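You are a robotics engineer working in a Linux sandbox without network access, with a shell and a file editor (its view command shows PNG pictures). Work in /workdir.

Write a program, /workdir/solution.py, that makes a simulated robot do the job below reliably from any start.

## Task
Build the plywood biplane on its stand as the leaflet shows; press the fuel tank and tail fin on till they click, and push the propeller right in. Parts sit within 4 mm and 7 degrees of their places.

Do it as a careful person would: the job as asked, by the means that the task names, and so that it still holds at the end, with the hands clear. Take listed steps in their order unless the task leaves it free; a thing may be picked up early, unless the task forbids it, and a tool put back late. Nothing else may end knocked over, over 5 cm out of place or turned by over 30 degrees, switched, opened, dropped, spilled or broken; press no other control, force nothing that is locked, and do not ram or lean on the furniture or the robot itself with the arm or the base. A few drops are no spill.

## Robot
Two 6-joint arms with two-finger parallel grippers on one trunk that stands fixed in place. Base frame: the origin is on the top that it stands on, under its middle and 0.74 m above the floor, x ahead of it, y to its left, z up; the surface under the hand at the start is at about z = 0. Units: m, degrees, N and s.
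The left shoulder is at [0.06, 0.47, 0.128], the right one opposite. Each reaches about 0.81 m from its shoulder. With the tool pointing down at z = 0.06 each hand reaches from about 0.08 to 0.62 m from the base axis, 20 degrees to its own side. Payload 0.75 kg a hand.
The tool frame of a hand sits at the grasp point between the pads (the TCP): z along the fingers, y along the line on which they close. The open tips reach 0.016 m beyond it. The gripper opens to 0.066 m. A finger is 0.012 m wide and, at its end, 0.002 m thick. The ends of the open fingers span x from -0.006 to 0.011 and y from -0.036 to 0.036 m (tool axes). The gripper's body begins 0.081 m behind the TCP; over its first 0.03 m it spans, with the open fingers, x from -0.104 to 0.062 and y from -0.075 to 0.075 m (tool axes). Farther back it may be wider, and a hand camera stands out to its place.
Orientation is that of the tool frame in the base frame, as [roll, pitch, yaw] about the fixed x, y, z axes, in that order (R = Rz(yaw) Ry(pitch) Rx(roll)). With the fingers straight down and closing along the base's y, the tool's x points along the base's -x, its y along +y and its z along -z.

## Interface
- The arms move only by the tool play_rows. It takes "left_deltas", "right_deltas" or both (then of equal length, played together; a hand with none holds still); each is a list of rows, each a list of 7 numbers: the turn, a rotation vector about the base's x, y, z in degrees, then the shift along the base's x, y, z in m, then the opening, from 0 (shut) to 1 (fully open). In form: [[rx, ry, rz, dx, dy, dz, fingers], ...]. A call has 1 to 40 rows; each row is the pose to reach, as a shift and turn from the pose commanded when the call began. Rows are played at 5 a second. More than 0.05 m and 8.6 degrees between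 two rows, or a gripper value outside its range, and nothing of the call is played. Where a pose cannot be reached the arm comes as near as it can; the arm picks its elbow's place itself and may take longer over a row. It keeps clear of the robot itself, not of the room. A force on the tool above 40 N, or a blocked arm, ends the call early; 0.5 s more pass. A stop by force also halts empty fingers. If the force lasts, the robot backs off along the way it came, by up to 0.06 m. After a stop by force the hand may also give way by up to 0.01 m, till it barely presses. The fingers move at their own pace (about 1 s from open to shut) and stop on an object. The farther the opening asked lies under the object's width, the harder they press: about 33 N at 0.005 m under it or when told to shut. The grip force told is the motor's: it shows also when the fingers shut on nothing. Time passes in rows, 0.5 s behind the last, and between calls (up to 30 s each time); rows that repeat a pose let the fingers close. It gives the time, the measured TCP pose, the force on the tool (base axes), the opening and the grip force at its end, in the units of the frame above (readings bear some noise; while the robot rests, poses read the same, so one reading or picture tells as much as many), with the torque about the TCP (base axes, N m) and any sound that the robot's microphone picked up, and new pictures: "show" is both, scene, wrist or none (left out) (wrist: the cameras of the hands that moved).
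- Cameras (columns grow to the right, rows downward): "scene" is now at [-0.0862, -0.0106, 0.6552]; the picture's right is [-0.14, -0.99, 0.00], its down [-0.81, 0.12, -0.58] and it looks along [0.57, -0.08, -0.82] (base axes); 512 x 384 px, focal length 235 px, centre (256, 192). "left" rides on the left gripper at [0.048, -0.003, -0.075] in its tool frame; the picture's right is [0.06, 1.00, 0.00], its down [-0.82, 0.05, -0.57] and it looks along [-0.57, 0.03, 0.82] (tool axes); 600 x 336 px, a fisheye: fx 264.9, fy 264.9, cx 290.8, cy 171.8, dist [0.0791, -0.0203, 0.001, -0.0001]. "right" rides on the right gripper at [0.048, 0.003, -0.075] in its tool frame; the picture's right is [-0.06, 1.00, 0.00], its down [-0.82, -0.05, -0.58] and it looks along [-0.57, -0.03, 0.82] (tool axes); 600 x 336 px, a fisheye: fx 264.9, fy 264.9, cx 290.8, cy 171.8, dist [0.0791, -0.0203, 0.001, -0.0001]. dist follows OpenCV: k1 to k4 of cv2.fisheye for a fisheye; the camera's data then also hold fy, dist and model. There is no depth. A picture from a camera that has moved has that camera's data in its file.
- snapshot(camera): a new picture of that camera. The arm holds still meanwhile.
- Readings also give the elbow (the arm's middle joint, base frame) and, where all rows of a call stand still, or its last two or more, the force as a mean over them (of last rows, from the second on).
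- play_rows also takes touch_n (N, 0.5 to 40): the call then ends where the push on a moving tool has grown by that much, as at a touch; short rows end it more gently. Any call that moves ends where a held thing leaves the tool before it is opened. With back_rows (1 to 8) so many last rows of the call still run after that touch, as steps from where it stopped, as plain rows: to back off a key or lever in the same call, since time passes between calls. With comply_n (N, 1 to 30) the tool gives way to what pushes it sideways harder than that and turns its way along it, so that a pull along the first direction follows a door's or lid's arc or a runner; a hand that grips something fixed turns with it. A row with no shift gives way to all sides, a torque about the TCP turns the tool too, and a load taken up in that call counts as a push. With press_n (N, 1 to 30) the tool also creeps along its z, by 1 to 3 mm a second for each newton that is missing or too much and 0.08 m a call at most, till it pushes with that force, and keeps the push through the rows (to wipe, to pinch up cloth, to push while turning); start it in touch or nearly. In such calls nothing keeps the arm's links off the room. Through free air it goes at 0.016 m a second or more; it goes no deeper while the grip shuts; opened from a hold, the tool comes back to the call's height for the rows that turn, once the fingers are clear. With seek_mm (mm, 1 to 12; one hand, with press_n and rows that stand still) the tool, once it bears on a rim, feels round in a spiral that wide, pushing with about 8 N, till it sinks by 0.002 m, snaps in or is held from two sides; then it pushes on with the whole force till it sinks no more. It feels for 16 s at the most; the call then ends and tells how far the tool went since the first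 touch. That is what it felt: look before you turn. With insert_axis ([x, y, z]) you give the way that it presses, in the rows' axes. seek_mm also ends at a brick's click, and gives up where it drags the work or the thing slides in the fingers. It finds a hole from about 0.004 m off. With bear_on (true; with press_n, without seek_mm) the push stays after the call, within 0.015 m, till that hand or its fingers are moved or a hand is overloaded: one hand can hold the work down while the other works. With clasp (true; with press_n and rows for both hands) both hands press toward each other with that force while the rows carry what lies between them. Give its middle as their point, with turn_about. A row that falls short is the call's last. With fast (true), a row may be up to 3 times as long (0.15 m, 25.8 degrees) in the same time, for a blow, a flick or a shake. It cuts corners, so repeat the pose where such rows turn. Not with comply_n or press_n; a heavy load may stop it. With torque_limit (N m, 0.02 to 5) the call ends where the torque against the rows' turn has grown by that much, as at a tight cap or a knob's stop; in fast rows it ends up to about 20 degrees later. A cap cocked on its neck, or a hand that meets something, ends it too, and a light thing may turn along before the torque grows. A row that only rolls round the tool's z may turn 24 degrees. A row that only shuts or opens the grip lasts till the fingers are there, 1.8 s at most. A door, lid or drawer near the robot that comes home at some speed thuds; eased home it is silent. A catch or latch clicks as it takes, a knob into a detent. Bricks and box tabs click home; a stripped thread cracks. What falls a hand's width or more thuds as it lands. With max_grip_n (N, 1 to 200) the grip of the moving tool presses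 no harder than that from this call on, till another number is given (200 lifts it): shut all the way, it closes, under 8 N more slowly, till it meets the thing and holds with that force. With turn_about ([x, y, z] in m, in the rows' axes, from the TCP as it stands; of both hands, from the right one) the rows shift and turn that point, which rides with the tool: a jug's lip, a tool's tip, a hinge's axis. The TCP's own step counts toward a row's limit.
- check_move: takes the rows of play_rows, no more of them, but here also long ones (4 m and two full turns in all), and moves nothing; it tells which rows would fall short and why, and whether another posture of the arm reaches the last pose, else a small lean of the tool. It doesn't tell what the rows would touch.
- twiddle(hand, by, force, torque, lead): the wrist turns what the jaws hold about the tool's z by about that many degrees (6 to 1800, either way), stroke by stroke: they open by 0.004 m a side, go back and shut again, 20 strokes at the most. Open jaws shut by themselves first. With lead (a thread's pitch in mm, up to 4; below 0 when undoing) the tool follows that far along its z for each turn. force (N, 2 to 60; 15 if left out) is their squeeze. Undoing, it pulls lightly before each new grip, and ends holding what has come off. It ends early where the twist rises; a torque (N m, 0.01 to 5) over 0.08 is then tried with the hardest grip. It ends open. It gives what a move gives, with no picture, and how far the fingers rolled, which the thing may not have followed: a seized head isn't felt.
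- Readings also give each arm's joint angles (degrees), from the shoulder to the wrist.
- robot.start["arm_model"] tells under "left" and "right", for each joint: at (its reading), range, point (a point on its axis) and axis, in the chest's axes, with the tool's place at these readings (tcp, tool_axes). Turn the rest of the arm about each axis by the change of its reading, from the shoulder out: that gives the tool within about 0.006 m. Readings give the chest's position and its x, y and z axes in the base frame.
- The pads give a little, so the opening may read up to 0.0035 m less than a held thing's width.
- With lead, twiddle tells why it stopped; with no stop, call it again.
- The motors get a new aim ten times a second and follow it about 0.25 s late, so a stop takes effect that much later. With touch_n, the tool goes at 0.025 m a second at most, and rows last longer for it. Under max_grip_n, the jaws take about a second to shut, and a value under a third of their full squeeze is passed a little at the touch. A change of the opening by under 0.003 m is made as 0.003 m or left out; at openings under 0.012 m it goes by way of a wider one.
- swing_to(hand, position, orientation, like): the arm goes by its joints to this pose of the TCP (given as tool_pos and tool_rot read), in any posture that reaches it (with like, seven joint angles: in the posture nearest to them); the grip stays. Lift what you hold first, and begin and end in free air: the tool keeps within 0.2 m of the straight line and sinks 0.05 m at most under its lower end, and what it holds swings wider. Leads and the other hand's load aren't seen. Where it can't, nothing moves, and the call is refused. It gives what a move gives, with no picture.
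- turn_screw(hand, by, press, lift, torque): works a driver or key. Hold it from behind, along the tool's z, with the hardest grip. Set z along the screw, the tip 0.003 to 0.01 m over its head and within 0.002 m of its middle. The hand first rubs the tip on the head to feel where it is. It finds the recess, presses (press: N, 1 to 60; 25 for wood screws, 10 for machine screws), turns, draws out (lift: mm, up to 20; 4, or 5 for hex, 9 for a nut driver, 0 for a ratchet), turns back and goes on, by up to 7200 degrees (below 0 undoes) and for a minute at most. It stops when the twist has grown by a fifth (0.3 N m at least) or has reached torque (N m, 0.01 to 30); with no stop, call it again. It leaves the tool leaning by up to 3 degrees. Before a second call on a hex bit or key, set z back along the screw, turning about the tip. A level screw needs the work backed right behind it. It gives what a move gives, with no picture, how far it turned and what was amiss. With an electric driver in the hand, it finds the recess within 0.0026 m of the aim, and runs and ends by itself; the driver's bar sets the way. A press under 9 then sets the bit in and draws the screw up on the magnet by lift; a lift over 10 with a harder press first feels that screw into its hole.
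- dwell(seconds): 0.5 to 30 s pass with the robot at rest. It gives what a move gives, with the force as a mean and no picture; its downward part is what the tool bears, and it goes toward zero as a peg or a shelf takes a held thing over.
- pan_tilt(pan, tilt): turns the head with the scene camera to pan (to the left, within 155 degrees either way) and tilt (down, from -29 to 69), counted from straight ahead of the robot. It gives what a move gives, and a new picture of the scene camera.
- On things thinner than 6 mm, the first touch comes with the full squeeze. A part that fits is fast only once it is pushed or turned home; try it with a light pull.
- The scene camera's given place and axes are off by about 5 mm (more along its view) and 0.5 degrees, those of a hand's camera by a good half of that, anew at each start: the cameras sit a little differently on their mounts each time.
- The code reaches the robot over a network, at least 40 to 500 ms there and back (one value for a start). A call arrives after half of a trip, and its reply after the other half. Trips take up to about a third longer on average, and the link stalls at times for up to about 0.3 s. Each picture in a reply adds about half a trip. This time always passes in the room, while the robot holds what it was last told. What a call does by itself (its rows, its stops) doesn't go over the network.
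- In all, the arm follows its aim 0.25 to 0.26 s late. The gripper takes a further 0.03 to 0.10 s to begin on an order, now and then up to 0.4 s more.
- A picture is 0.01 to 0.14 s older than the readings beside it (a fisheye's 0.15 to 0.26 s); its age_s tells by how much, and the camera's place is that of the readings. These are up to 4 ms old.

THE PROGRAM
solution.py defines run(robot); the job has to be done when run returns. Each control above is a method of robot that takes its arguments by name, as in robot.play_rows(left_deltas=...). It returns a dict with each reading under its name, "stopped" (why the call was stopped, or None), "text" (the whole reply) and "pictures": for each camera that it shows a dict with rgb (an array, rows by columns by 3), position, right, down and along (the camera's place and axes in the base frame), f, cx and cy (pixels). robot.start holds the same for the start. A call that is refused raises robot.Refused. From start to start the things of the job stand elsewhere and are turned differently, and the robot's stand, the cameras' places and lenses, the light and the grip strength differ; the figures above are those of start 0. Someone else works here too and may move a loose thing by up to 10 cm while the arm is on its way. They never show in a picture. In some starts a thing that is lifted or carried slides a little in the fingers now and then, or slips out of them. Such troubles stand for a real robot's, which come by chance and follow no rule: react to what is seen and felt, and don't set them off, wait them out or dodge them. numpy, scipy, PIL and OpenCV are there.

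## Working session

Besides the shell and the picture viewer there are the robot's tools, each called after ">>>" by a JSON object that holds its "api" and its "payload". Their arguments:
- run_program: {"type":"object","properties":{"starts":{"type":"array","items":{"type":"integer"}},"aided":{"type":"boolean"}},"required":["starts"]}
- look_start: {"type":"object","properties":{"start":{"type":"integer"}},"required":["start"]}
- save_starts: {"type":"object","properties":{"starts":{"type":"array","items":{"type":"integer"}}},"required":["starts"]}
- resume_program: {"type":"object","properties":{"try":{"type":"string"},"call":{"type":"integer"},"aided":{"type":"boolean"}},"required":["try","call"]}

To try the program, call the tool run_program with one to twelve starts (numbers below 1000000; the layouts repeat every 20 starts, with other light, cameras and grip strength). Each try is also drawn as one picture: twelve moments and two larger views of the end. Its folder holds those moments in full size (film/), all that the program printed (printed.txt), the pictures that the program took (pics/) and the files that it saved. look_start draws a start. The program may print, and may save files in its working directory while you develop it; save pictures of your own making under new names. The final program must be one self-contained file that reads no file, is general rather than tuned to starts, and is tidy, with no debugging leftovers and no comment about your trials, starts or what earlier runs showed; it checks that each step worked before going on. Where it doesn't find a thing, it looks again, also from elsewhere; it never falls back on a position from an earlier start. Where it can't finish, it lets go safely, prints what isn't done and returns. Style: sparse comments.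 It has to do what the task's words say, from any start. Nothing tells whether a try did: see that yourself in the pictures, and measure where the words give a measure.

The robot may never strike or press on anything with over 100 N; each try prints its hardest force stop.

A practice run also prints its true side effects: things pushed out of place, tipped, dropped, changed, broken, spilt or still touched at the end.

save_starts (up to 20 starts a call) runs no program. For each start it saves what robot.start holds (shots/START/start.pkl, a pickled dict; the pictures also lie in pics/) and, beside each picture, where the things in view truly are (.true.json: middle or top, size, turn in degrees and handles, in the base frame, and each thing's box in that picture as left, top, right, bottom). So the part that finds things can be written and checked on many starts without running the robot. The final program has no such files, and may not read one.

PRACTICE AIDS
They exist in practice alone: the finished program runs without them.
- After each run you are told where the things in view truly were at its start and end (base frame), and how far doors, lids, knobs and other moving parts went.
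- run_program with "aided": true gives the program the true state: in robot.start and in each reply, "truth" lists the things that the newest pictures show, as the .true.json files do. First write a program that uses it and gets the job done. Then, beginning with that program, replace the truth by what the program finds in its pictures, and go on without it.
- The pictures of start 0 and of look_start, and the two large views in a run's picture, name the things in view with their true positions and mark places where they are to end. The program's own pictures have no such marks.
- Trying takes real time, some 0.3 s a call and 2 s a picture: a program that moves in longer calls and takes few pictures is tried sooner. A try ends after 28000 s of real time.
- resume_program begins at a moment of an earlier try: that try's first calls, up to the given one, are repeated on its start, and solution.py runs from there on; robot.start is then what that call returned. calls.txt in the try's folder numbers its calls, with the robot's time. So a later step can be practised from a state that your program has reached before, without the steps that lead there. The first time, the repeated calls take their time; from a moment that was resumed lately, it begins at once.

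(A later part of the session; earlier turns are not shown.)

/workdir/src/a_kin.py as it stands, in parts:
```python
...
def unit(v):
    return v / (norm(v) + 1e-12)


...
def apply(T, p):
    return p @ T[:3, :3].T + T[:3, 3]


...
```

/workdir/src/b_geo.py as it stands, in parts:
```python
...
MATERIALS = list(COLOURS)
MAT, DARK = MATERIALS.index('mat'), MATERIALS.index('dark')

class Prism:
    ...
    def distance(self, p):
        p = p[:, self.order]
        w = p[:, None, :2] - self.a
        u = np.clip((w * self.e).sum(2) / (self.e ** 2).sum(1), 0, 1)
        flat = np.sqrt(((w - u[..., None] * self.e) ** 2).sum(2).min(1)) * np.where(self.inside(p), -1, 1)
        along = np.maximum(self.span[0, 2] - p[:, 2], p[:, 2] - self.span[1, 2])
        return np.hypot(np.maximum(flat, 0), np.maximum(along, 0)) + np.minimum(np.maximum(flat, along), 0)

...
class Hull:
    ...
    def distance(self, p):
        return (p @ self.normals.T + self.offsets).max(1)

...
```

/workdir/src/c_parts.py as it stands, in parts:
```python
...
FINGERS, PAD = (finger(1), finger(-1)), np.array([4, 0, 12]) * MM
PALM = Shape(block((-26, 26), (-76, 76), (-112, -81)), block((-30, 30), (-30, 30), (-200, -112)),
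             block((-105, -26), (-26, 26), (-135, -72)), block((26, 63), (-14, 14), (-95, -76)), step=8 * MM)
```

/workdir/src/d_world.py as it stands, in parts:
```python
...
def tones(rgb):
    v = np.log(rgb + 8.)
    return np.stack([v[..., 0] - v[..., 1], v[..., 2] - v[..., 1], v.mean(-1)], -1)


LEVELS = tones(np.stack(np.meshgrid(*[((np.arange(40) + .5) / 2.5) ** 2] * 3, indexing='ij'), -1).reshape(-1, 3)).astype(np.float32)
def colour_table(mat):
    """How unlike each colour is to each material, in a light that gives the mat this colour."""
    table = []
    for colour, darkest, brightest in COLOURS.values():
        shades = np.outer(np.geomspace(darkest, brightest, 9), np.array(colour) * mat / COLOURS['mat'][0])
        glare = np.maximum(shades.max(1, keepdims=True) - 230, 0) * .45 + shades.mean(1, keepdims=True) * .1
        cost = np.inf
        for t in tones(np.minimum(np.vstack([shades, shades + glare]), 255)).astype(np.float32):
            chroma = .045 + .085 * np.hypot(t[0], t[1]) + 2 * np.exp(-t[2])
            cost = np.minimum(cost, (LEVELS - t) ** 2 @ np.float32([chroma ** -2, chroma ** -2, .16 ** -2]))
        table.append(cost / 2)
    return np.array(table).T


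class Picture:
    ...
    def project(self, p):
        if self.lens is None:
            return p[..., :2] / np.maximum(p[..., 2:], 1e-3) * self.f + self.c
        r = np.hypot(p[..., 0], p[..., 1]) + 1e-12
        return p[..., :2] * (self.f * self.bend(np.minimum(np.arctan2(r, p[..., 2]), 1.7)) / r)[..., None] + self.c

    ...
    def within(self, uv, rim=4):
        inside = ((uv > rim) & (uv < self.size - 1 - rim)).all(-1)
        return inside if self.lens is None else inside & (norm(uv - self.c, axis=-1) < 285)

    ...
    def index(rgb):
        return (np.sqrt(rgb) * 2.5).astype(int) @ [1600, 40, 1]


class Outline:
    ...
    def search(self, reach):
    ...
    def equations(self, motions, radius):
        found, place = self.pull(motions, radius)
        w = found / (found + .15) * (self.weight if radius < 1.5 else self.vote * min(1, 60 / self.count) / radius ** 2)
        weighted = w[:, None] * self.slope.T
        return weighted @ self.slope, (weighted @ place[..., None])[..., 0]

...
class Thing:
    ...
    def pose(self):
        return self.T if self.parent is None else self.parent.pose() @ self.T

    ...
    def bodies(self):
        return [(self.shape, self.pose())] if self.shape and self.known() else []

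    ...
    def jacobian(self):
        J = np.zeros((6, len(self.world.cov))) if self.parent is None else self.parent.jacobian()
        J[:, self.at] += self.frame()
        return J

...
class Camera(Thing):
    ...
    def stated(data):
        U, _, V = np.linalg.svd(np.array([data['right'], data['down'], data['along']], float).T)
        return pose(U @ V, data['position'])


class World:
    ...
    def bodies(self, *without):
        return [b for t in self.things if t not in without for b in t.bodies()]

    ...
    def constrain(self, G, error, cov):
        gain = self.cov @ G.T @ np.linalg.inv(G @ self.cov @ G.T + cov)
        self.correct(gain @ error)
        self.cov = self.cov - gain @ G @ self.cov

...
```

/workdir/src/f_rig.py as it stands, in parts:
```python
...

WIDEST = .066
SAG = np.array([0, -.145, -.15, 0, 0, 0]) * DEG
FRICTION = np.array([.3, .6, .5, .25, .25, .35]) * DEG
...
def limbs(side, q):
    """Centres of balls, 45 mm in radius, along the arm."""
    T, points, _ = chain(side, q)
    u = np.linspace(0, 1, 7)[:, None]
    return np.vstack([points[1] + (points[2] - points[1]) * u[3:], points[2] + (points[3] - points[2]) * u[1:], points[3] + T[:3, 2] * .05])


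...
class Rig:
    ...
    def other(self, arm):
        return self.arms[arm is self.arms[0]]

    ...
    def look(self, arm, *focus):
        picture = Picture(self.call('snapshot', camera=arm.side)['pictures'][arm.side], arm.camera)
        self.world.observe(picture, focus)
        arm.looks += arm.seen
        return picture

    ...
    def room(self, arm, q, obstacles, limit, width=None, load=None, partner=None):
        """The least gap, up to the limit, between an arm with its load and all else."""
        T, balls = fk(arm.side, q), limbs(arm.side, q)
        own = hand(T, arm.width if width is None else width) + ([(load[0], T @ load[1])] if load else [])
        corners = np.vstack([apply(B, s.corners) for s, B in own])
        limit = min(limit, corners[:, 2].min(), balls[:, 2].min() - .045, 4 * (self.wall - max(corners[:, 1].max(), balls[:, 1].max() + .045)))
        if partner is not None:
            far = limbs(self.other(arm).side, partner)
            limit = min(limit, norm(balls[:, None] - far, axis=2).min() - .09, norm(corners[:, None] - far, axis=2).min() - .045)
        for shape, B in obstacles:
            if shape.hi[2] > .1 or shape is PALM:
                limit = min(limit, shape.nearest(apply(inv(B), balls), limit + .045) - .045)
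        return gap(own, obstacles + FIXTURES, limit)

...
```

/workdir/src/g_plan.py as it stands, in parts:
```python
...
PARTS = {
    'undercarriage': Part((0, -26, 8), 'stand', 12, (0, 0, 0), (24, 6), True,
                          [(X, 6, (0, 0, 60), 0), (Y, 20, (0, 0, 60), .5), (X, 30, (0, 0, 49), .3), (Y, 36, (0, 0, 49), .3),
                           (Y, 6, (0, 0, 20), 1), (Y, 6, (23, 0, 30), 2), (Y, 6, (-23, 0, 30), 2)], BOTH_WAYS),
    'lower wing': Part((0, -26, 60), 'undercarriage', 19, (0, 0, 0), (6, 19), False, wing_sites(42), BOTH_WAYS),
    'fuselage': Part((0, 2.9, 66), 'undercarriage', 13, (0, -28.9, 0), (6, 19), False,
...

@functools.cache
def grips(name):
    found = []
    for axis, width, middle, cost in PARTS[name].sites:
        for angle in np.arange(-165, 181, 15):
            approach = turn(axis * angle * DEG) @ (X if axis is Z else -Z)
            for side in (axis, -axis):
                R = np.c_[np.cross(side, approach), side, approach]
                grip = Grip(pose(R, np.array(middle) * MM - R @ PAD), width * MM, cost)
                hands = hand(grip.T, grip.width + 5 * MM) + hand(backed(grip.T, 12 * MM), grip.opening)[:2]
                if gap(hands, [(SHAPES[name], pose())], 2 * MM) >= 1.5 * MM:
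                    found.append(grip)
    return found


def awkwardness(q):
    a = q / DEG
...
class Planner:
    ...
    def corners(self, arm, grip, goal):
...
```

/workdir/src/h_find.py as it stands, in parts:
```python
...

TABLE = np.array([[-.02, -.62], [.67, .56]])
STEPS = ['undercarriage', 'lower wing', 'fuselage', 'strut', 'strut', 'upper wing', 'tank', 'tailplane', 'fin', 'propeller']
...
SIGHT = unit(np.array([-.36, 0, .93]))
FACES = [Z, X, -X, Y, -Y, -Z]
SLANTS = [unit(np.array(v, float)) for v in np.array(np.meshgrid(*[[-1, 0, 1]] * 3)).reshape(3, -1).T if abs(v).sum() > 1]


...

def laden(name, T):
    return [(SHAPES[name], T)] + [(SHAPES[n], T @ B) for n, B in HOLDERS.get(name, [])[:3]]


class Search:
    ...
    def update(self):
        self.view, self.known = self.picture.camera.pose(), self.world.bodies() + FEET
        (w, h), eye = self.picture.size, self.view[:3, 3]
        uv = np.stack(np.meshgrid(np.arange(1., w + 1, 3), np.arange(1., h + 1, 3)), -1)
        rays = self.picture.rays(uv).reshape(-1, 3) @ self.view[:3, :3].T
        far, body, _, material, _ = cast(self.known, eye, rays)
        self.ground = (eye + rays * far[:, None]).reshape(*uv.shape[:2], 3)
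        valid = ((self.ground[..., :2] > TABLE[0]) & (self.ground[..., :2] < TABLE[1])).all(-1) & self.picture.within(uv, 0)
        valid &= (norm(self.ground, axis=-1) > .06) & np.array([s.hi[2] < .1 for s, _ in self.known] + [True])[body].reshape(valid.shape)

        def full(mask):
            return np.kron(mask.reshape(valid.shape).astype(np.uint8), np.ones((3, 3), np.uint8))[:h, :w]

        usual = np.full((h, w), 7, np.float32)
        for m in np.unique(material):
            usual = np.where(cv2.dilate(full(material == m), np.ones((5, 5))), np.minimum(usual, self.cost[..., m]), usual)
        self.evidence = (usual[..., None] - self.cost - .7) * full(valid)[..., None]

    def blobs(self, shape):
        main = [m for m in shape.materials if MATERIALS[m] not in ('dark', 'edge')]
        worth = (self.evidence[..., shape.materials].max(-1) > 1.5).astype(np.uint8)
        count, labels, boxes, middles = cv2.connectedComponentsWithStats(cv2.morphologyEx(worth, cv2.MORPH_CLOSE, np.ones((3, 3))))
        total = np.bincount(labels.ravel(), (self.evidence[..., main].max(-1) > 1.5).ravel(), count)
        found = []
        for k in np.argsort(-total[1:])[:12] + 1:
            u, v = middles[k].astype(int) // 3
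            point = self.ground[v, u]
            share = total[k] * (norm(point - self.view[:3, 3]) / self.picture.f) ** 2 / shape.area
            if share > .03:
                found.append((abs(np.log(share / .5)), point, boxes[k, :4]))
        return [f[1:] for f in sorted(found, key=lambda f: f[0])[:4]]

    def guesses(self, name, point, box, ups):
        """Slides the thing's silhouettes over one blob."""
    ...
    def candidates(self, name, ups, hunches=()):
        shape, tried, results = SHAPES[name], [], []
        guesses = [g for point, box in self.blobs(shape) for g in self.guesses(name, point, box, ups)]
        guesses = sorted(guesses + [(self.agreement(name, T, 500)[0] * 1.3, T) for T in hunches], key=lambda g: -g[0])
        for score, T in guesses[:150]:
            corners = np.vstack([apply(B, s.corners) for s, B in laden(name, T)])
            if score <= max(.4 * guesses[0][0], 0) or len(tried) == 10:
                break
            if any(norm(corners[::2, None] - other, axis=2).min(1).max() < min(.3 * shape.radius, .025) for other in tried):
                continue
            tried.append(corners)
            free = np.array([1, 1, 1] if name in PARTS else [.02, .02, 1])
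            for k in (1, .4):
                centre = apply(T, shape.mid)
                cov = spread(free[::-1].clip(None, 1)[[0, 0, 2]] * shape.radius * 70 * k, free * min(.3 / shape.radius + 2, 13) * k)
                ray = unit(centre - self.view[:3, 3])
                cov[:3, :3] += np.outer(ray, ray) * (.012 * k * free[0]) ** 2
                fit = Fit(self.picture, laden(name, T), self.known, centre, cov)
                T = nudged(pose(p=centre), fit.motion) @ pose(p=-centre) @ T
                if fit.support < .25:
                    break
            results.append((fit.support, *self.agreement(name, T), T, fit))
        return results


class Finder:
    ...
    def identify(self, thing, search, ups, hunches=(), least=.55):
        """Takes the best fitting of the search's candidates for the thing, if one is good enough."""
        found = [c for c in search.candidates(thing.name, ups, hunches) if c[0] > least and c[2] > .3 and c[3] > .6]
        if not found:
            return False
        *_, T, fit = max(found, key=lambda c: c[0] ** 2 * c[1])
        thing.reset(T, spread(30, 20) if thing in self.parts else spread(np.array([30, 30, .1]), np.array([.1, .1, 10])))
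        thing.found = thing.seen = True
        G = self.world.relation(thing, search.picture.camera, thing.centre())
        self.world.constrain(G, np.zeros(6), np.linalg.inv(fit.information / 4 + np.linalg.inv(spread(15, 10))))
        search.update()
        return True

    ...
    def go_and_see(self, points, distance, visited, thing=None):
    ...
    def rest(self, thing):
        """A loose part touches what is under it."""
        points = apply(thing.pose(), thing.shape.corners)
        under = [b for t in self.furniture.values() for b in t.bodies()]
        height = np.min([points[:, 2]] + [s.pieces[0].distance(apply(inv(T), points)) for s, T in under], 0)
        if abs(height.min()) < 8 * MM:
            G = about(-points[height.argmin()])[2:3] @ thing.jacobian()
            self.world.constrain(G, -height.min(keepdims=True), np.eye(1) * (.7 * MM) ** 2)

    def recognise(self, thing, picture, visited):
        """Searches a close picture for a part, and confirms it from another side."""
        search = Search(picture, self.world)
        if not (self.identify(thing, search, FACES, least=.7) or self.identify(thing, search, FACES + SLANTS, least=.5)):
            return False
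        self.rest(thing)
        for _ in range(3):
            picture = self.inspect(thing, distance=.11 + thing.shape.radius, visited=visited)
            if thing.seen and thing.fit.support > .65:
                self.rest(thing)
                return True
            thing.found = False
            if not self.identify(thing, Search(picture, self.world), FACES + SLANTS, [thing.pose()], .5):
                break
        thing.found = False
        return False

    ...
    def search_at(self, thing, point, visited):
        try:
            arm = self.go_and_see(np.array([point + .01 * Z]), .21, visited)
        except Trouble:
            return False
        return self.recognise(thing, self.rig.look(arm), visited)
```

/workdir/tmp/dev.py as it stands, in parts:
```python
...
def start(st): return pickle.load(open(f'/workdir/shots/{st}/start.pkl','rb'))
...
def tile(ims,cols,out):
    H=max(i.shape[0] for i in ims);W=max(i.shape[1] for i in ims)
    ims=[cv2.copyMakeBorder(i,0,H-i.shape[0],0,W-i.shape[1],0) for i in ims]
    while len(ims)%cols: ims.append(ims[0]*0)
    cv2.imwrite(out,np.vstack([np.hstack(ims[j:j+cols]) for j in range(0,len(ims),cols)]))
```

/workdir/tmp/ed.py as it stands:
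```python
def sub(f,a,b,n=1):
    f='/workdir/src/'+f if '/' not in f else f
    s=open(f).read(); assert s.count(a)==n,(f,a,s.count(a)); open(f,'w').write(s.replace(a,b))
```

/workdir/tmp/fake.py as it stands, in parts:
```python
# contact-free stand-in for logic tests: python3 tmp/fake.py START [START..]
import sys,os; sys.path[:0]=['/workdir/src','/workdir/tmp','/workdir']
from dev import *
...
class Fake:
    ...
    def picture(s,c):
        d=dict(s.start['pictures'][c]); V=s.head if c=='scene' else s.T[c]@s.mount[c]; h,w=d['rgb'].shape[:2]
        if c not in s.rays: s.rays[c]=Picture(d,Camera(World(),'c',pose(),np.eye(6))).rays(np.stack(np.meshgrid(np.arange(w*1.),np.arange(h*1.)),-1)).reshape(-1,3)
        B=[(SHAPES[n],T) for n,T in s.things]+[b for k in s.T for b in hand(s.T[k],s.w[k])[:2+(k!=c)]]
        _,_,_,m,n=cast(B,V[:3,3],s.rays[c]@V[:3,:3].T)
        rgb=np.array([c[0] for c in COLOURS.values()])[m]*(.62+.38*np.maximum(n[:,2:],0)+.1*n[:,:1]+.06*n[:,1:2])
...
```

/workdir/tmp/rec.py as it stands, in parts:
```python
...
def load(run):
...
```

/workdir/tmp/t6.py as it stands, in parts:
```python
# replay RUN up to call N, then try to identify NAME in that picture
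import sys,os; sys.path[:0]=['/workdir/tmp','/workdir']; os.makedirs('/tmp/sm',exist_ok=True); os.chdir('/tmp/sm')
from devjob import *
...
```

```bash
cd /workdir; export OMP_NUM_THREADS=1
python3 - <<'E'
import sys; sys.path.insert(0,'/workdir/tmp')
from ed import sub
sub('d_world.py',"""        for t in tones(np.minimum(np.vstack([shades, shades + glare]), 255)).astype(np.float32):
            chroma = .045 + .085 * np.hypot(t[0], t[1]) + 2 * np.exp(-t[2])
            cost = np.minimum(cost, (LEVELS - t) ** 2 @ np.float32([chroma ** -2, chroma ** -2, .16 ** -2]))
""","""        for t in tones(np.minimum(np.vstack([shades, shades + glare]), 255)).astype(np.float32):
            chroma = .045 + .085 * np.hypot(t[0], t[1]) + 2 * np.exp(-t[2])
            bleached = 7 * max(1 - abs(t[0] / tones(mat)[0]) / .7, 0) * (not table)
            cost = np.minimum(cost, (LEVELS - t) ** 2 @ np.float32([chroma ** -2, chroma ** -2, .16 ** -2]) + bleached)
""")
sub('h_find.py',"TABLE = np.array([[-.02, -.62], [.67, .56]])","TABLE = np.array([[-.02, -.62], [.67, .6]])")
sub('h_find.py',"""        valid &= (norm(self.ground, axis=-1) > .06) & np.array([s.hi[2] < .1 for s, _ in self.known] + [True])[body].reshape(valid.shape)
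""","""        low = np.array([s.hi[2] < .1 and s not in (*FINGERS, PALM) for s, _ in self.known] + [True])[body]
        valid &= (norm(self.ground, axis=-1) > .06) & (low & (far < (1.2 if self.picture.lens is None else .42))).reshape(valid.shape)
""")
sub('h_find.py',"            if share > .03:\n","            if share > .03 and point[0] < .55 and point[2] < .15:\n")
sub('f_rig.py',"""        limit = min(limit, corners[:, 2].min(), balls[:, 2].min() - .045, 4 * (self.wall - max(corners[:, 1].max(), balls[:, 1].max() + .045)))
""","""        far = np.maximum(corners.max(0), balls.max(0) + .045)
        limit = min(limit, corners[:, 2].min(), balls[:, 2].min() - .045, 4 * (self.wall - far[1]), FRONT - far[0])
""")
sub('f_rig.py',"""            far = limbs(self.other(arm).side, partner)
            limit = min(limit, norm(balls[:, None] - far, axis=2).min() - .09, norm(corners[:, None] - far, axis=2).min() - .045)""","""            its = limbs(self.other(arm).side, partner)
            limit = min(limit, norm(balls[:, None] - its, axis=2).min() - .09, norm(corners[:, None] - its, axis=2).min() - .045)""")
sub('f_rig.py',"WIDEST = .066\n","WIDEST, FRONT = .066, .65\n")
sub('h_find.py',"""        found = [c for c in search.candidates(thing.name, ups, hunches) if c[0] > least and c[2] > .3 and c[3] > .6]
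""","""        found = [c for c in search.candidates(thing.name, ups, hunches)
                 if c[0] > least and c[2] > .3 and c[3] > .6 and -.015 < apply(c[4], thing.shape.corners)[:, 2].min() < .15]
""")
sub('h_find.py',"""        try:
            arm = self.go_and_see(np.array([point + .01 * Z]), .21, visited)
        except Trouble:
            return False
        return self.recognise(thing, self.rig.look(arm), visited)
""","""        try:
            arm = self.go_and_see(np.array([point + .01 * Z]), .21, visited)
            return self.recognise(thing, self.rig.look(arm), visited)
        except Trouble:
            thing.found = False
            return False
""")
E
python3 tmp/t6.py 018_start7 23 fin
```

```text
[(array([0.16, 0.18, 0.  ]), array([258,  89,  58,  33], dtype=int32))]
[   0.8  3046.5     1.98    1.  ] [0.16 0.19 0.01] [ 0.97  0.12 -0.2 ] 50
[   0.74 2815.34    2.44    1.  ] [0.16 0.18 0.  ] [ 0.23  0.95 -0.23] 46
[   0.51 2733.58    1.8     1.  ] [0.15 0.2  0.02] [ 0.03 -0.99 -0.11] 71
[   0.51 2710.53    2.2     1.  ] [0.16 0.19 0.01] [-0.08 -1.   -0.02] 45
[   0.38 1224.49    1.23    1.  ] [0.14 0.19 0.03] [-0.14 -0.05  0.99] 72
[   0.38 1510.89    1.23    1.  ] [0.15 0.19 0.02] [0.28 0.9  0.33] 63
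```

View /workdir/tmp/o.png

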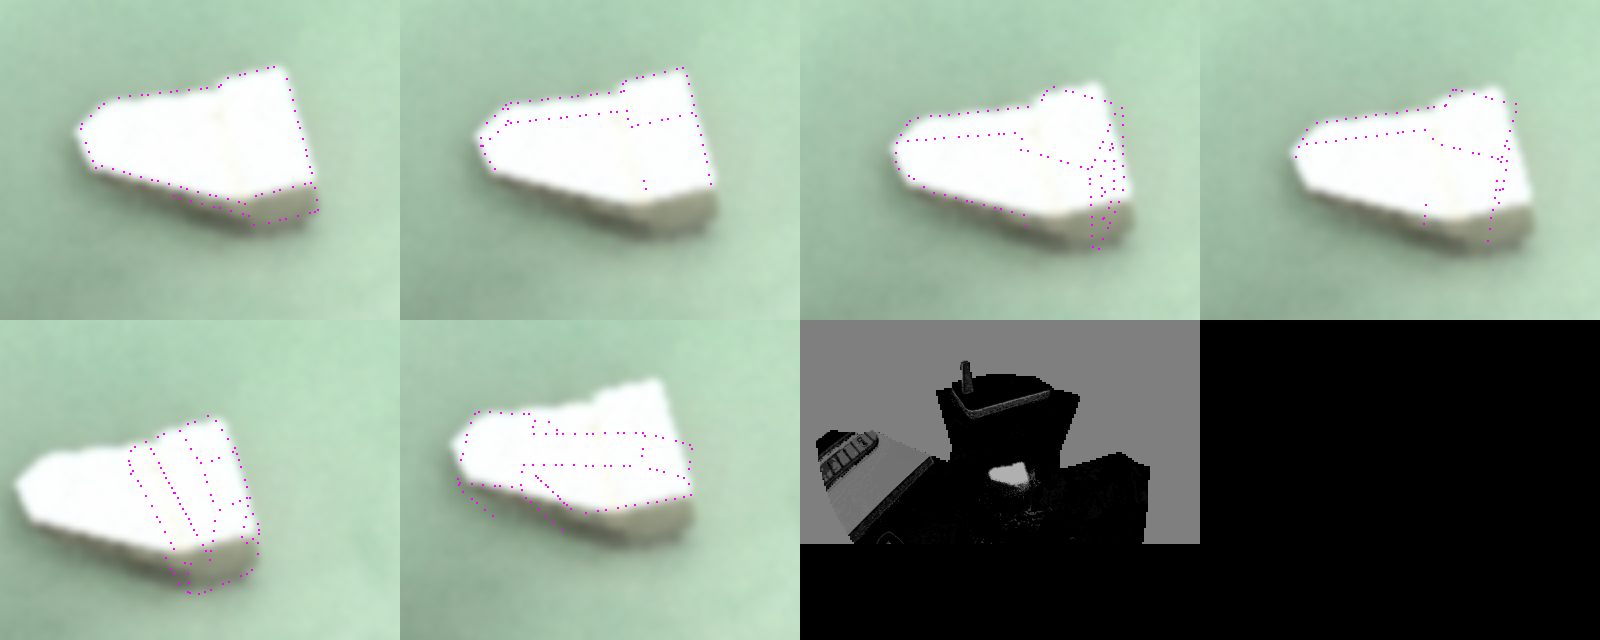

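```bash
cd /workdir; export OMP_NUM_THREADS=1
python3 - <<'E'
import sys; sys.path.insert(0,'/workdir/tmp')
from ed import sub
sub('h_find.py',"""FACES = [Z, X, -X, Y, -Y, -Z]
SLANTS = [unit(np.array(v, float)) for v in np.array(np.meshgrid(*[[-1, 0, 1]] * 3)).reshape(3, -1).T if abs(v).sum() > 1]
""","""ANY_WAY = [unit(np.array(v, float)) for v in itertools.product((-1, 0, 1), repeat=3) if any(v)]
""")
sub('h_find.py',"""def laden(name, T):""","""@functools.cache
def rests(name):
    \"\"\"The ways up, in its own axes, in which a part can lie on a level top.\"\"\"
    shape = SHAPES[name]
    points = np.random.default_rng(0).uniform(shape.lo, shape.hi, (4000, 3))
    middle = points[np.min([piece.distance(points) for piece in shape.pieces], 0) < 0].mean(0)
    hull, found = ConvexHull(shape.corners), []
    normals, heights = hull.equations[:, :3], -hull.equations @ np.r_[middle, 1]
    for k in np.argsort(heights):
        rise = heights - heights[k] * (normals @ normals[k])
        if rise.min() > -1e-5 and (rise > .012 * MM)[normals @ normals[k] < .9999].all() and all(-normals[k] @ up < .9 for up in found):
            found.append(-normals[k])
    return found


def laden(name, T):""")
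sub('h_find.py',"""            self.world.constrain(G, -height.min(keepdims=True), np.eye(1) * (.7 * MM) ** 2)
""","""            self.world.constrain(G, -height.min(keepdims=True), np.eye(1) * (.7 * MM) ** 2)
            up = max((thing.pose()[:3, :3] @ up for up in rests(thing.name)), key=lambda up: up[2])
            if up[2] > np.cos(10 * DEG) and gap(thing.bodies(), self.world.bodies(thing), 3 * MM) > 2 * MM:
                self.world.constrain(thing.jacobian()[3:5], np.cross(up, Z)[:2], np.eye(2) * (.7 * DEG) ** 2)
""")
sub('h_find.py',"""self.identify(thing, search, FACES, least=.7) or self.identify(thing, search, FACES + SLANTS, least=.5)""","""self.identify(thing, search, rests(thing.name), least=.7) or self.identify(thing, search, ANY_WAY, least=.5)""")
sub('h_find.py',"FACES + SLANTS, [thing.pose()]","rests(thing.name) + ANY_WAY, [thing.pose()]")
sys.path.insert(0,'/workdir/src')
from h_find import *
for n in PARTS: print(n,np.round(rests(n),2).tolist())
E
sed -i 's/FACES)/rests(name))/' tmp/t6.py; python3 tmp/t6.py 018_start7 23 fin;  python3 tmp/fake.py 0; tail -2 /tmp/f0/log.txt
```

```text
undercarriage [[0.0, -0.99, 0.16], [0.0, 0.99, 0.16], [0.56, -0.0, -0.83], [-0.56, -0.0, -0.83], [-0.0, -0.0, 1.0], [0.0, 0.0, -1.0], [0.98, -0.03, -0.2], [-0.98, -0.03, -0.2]]
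lower wing [[0.0, 0.0, 1.0], [0.0, 0.0, -1.0], [-0.0, -1.0, 0.0], [0.0, 1.0, -0.0], [-1.0, 0.0, 0.0], [1.0, 0.0, -0.0]]
fuselage [[-1.0, 0.0, 0.0], [1.0, -0.0, -0.0], [0.0, 0.0, 1.0], [-0.0, -0.27, -0.96], [-0.0, 0.67, -0.74], [-0.0, 1.0, -0.0], [-0.0, -1.0, 0.0]]
strut [[-1.0, 0.0, 0.0], [1.0, 0.0, 0.0], [-0.0, -1.0, 0.0], [-0.0, 1.0, -0.0], [-0.0, -0.0, 1.0], [-0.0, 0.0, -1.0]]
upper wing [[0.0, 0.0, 1.0], [0.0, 0.0, -1.0], [-0.0, -1.0, 0.0], [0.0, 1.0, -0.0], [-1.0, 0.0, 0.0], [1.0, 0.0, -0.0]]
tank [[0.0, 0.0, 1.0], [0.0, 0.0, -1.0], [-1.0, 0.0, 0.0], [1.0, -0.0, -0.0], [0.0, -1.0, -0.0], [0.0, 1.0, 0.0]]
tailplane [[-0.0, -0.0, 1.0], [-0.0, -0.0, -1.0], [-0.0, -1.0, 0.0], [0.0, 1.0, -0.0], [0.46, 0.89, 0.0], [-0.46, 0.89, -0.0]]
fin [[0.99, -0.0, -0.16], [-0.99, 0.0, -0.16], [0.0, -1.0, 0.08], [0.0, 0.85, -0.52], [0.0, 0.0, 1.0]]
propeller [[-0.06, 0.76, 0.65], [-0.06, 0.76, -0.65], [-0.0, 1.0, 0.0], [-0.09, -0.0, 1.0], [-0.09, -0.0, -1.0], [0.0, -1.0, 0.0]]

[(array([0.16, 0.18, 0.  ]), array([258,  89,  58,  33], dtype=int32))]
[   0.99 2950.24    1.87    1.  ] [0.16 0.19 0.01] [ 0.98  0.1  -0.16] 41
[   0.8  3039.98    1.96    1.  ] [0.16 0.19 0.  ] [ 0.98  0.12 -0.16] 52
[   0.77 2220.44    1.36    1.  ] [0.16 0.18 0.01] [-0.98 -0.15 -0.14] 34
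[   0.68 3085.66    2.33    1.  ] [0.16 0.18 0.  ] [ 0.17  0.95 -0.25] 56
[   0.64 2955.71    1.93    1.  ] [0.15 0.19 0.01] [ 0.36  0.87 -0.35] 57
[   0.59 2377.89    1.5     1.  ] [0.15 0.2  0.03] [ 0.02 -1.   -0.06] 64
ey(); say('wall',job.rig.wall)
    ~~~~~~~~~~^^
  File "/workdir/src/h_find.py", line 241, in survey
    self.search(part)
    ~~~~~~~~~~~^^^^^^
  File "/workdir/src/h_find.py", line 326, in search
    raise Trouble('the %s is not to be found' % thing.name)
a_kin.Trouble: the fin is not to be found


107 0 cpu 18.790305831 0.8378967419999941
```

```bash
cd /workdir; export OMP_NUM_THREADS=1; cat > tmp/t7.py <<'E'
import sys; sys.path[:0]=['/workdir/tmp']
from dev import *; from rec import *
L=pickle.load(open('runs/005_start0/log.pkl','rb')); ims=[]
def pics(x):
    if isinstance(x,dict):
        if 'rgb' in x: yield x
        else:
            for v in x.values(): yield from pics(v)
    elif isinstance(x,(list,tuple)):
        for v in x: yield from pics(v)
P=np.array([.203,.177,.035])
for d in [start(0)['pictures']['scene']]+list(pics(L)):
    cam=Camera(World(),'c',Camera.stated(d),np.eye(6)); pic=Picture(d,cam); p=apply(inv(cam.T),P); u=pic.project(p).astype(int)
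    if p[2]>0 and pic.within(u,30) and (norm(p)<.3 or pic.lens is None):
        r=int(.05*pic.f/norm(p)); im=d['rgb'][max(u[1]-r,0):u[1]+r,max(u[0]-r,0):u[0]+r,::-1]; ims.append(cv2.resize(im,(220,220),interpolation=cv2.INTER_CUBIC)[::-1,::-1])
print(len(ims)); tile(ims[:12],6,'tmp/o.png')
E
python3 tmp/t7.py
```

```text
21
```

View /workdir/tmp/o.png

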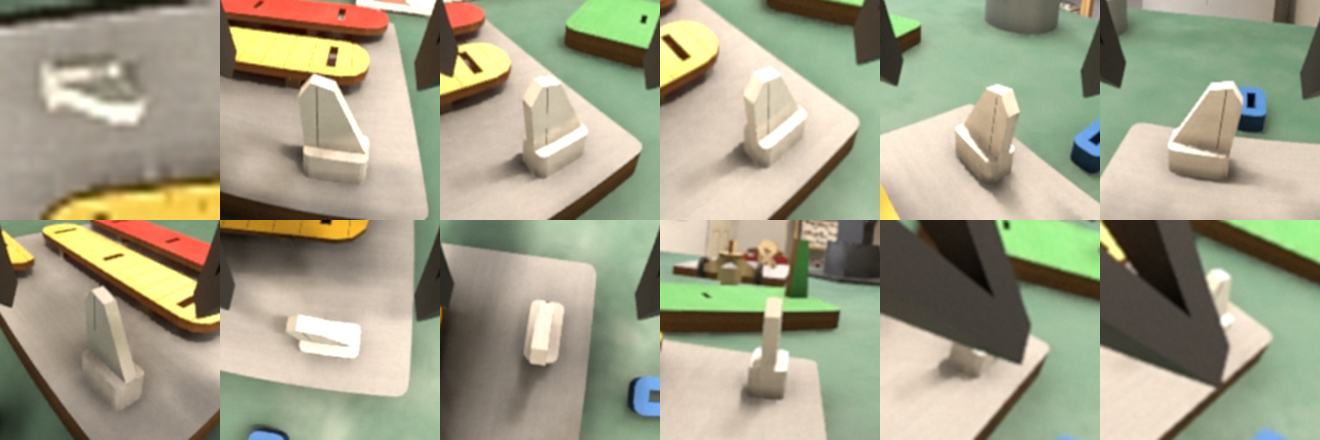

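```bash
cd /workdir; export OMP_NUM_THREADS=1
python3 - <<'E'
import sys; sys.path.insert(0,'/workdir/tmp')
from ed import sub
sub('b_geo.py',"MAT, DARK = MATERIALS.index('mat'), MATERIALS.index('dark')","MAT, DARK, GREY, WHITE = map(MATERIALS.index, ('mat', 'dark', 'grey', 'white'))")
sub('h_find.py',"""        self.evidence = (usual[..., None] - self.cost - .7) * full(valid)[..., None]
""","""        self.evidence = usual[..., None] - self.cost - .7
        # On a grey board a white thing shows by its edges alone.
        light, size = np.log(self.picture.image.mean(2) + 8), 5 if self.picture.lens is None else 15
        board = cv2.erode(full(material == GREY), np.ones((5 + size // 3,) * 2))
        busy = (abs(cv2.GaussianBlur(light, (0, 0), .8) - cv2.GaussianBlur(light, (0, 0), 1.8)) > .014) * board
        busy = cv2.morphologyEx(busy, cv2.MORPH_CLOSE, cv2.getStructuringElement(cv2.MORPH_ELLIPSE, (size, size)))
        self.evidence[..., WHITE] = np.where(board, cv2.erode(busy, np.ones((2, 2))) * 3.5 - 1, self.evidence[..., WHITE])
        self.evidence *= full(valid)[..., None]
""")
sub('h_find.py',"""            if score <= max(.4 * guesses[0][0], 0) or len(tried) == 10:""","""            if score <= max(.4 * guesses[0][0], 0) or len(tried) >= (10 if max([0] + [r[0] for r in results]) > .8 else 30):""")
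E
python3 tmp/fake.py 0; tail -2 /tmp/f0/log.txt; grep ident /tmp/f0/log.txt | tail -3
```

```text
139 0 DONE fuselage [ 0.1  0.6 -1.1  0.3 -0.   0. ]
139 0 cpu 18.414322093 1.1555792269999996
41 0  identify fin False [ 0.  0. 21.] [0. 0. 1.]
41 0  identify fin False [ 0.  0. 21.] [0. 0. 1.]
45 0  identify fin True [203. 178.  37.] [-0.   -0.01  1.  ]
```

>>> {"api": "run_program", "payload": {"starts": [0,7]}}

```text
start 0: the program ran to its end; ended at 380 s after 168 calls; force stops 0; side effects: none; picture: runs/019_start0/film.png
truly, at the start (base frame, m): biplane stand middle [0.252, -0.013, 0.041], turned 118.0 degrees; undercarriage middle [0.281, -0.161, 0.036], turned 176.0 degrees; lower wing middle [0.276, 0.263, 0.028], turned -91.0 degrees; fuselage middle [0.289, -0.547, 0.035], turned -94.0 degrees; wing strut middle [0.246, -0.377, 0.036], turned -93.0 degrees; wing strut middle [0.244, -0.415, 0.036], turned -93.0 degrees; upper wing middle [0.349, 0.262, 0.028], turned -91.0 degrees; tailplane middle [0.206, 0.336, 0.028], turned -91.0 degrees; propeller middle [0.258, -0.452, 0.043], turned -3.0 degrees; fuel tank middle [0.135, 0.202, 0.007], turned 89.0 degrees; tail fin middle [0.203, 0.177, 0.038], turned -1.0 degrees; wing parts board middle [0.281, 0.263, 0.013], turned -91.0 degrees; biplane leaflet middle [0.534, -0.045, 0.133], turned -93.0 degrees; fuselage parts board middle [0.293, -0.363, 0.025], turned -93.0 degrees
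truly, at the end (base frame, m): biplane stand middle [0.251, -0.016, 0.041], turned 117.0 degrees; undercarriage middle [0.274, -0.004, 0.043], turned 117.0 degrees; lower wing middle [0.274, -0.004, 0.063], turned -63.0 degrees; fuselage middle [0.249, -0.017, 0.101], turned 117.0 degrees; wing strut middle [0.246, -0.377, 0.036], turned -93.0 degrees; wing strut middle [0.244, -0.415, 0.036], turned -93.0 degrees; upper wing middle [0.349, 0.262, 0.028], turned -91.0 degrees; tailplane middle [0.206, 0.336, 0.028], turned -91.0 degrees; propeller middle [0.258, -0.452, 0.043], turned -3.0 degrees; fuel tank middle [0.135, 0.202, 0.007], turned 89.0 degrees; tail fin middle [0.203, 0.177, 0.038], turned -1.0 degrees; wing parts board middle [0.281, 0.263, 0.013], turned -91.0 degrees; biplane leaflet middle [0.534, -0.045, 0.133], turned -93.0 degrees; fuselage parts board middle [0.293, -0.363, 0.025], turned -93.0 degrees

start 7: the program ran to its end; ended at 438 s after 187 calls; force stops 0; side effects: none; picture: runs/019_start7/film.png
truly, at the start (base frame, m): biplane stand middle [0.286, 0.019, 0.041], turned -26.0 degrees; undercarriage middle [0.305, -0.179, 0.04], turned -93.0 degrees; lower wing middle [0.333, 0.362, 0.028], turned -85.0 degrees; fuselage middle [0.402, -0.235, 0.051], turned 177.0 degrees; wing strut middle [0.303, -0.261, 0.036], turned -93.0 degrees; wing strut middle [0.3, -0.299, 0.036], turned -93.0 degrees; upper wing middle [0.406, 0.369, 0.028], turned -85.0 degrees; tailplane middle [0.256, 0.427, 0.028], turned -85.0 degrees; propeller middle [0.314, -0.336, 0.043], turned -3.0 degrees; fuel tank middle [0.191, 0.33, 0.007], turned 93.0 degrees; tail fin middle [0.155, 0.189, 0.006], turned 44.0 degrees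; wing parts board middle [0.338, 0.363, 0.013], turned -85.0 degrees; fuselage parts board middle [0.349, -0.248, 0.025], turned -93.0 degrees; biplane leaflet middle [0.596, 0.088, 0.133], turned -92.0 degrees
truly, at the end (base frame, m): biplane stand middle [0.285, 0.015, 0.041], turned -26.0 degrees; undercarriage middle [0.274, -0.009, 0.043], turned -26.0 degrees; lower wing middle [0.274, -0.008, 0.063], turned -26.0 degrees; fuselage middle [0.286, 0.017, 0.101], turned -26.0 degrees; wing strut middle [0.303, -0.262, 0.036], turned -93.0 degrees; wing strut middle [0.301, -0.299, 0.036], turned -93.0 degrees; upper wing middle [0.406, 0.369, 0.028], turned -85.0 degrees; tailplane middle [0.256, 0.427, 0.028], turned -85.0 degrees; propeller middle [0.315, -0.337, 0.043], turned -3.0 degrees; fuel tank middle [0.137, 0.25, 0.007], turned 101.0 degrees; tail fin middle [0.155, 0.189, 0.006], turned 44.0 degrees; wing parts board middle [0.338, 0.363, 0.013], turned -85.0 degrees; fuselage parts board middle [0.35, -0.248, 0.025], turned -93.0 degrees; biplane leaflet middle [0.596, 0.088, 0.133], turned -92.0 degrees
```

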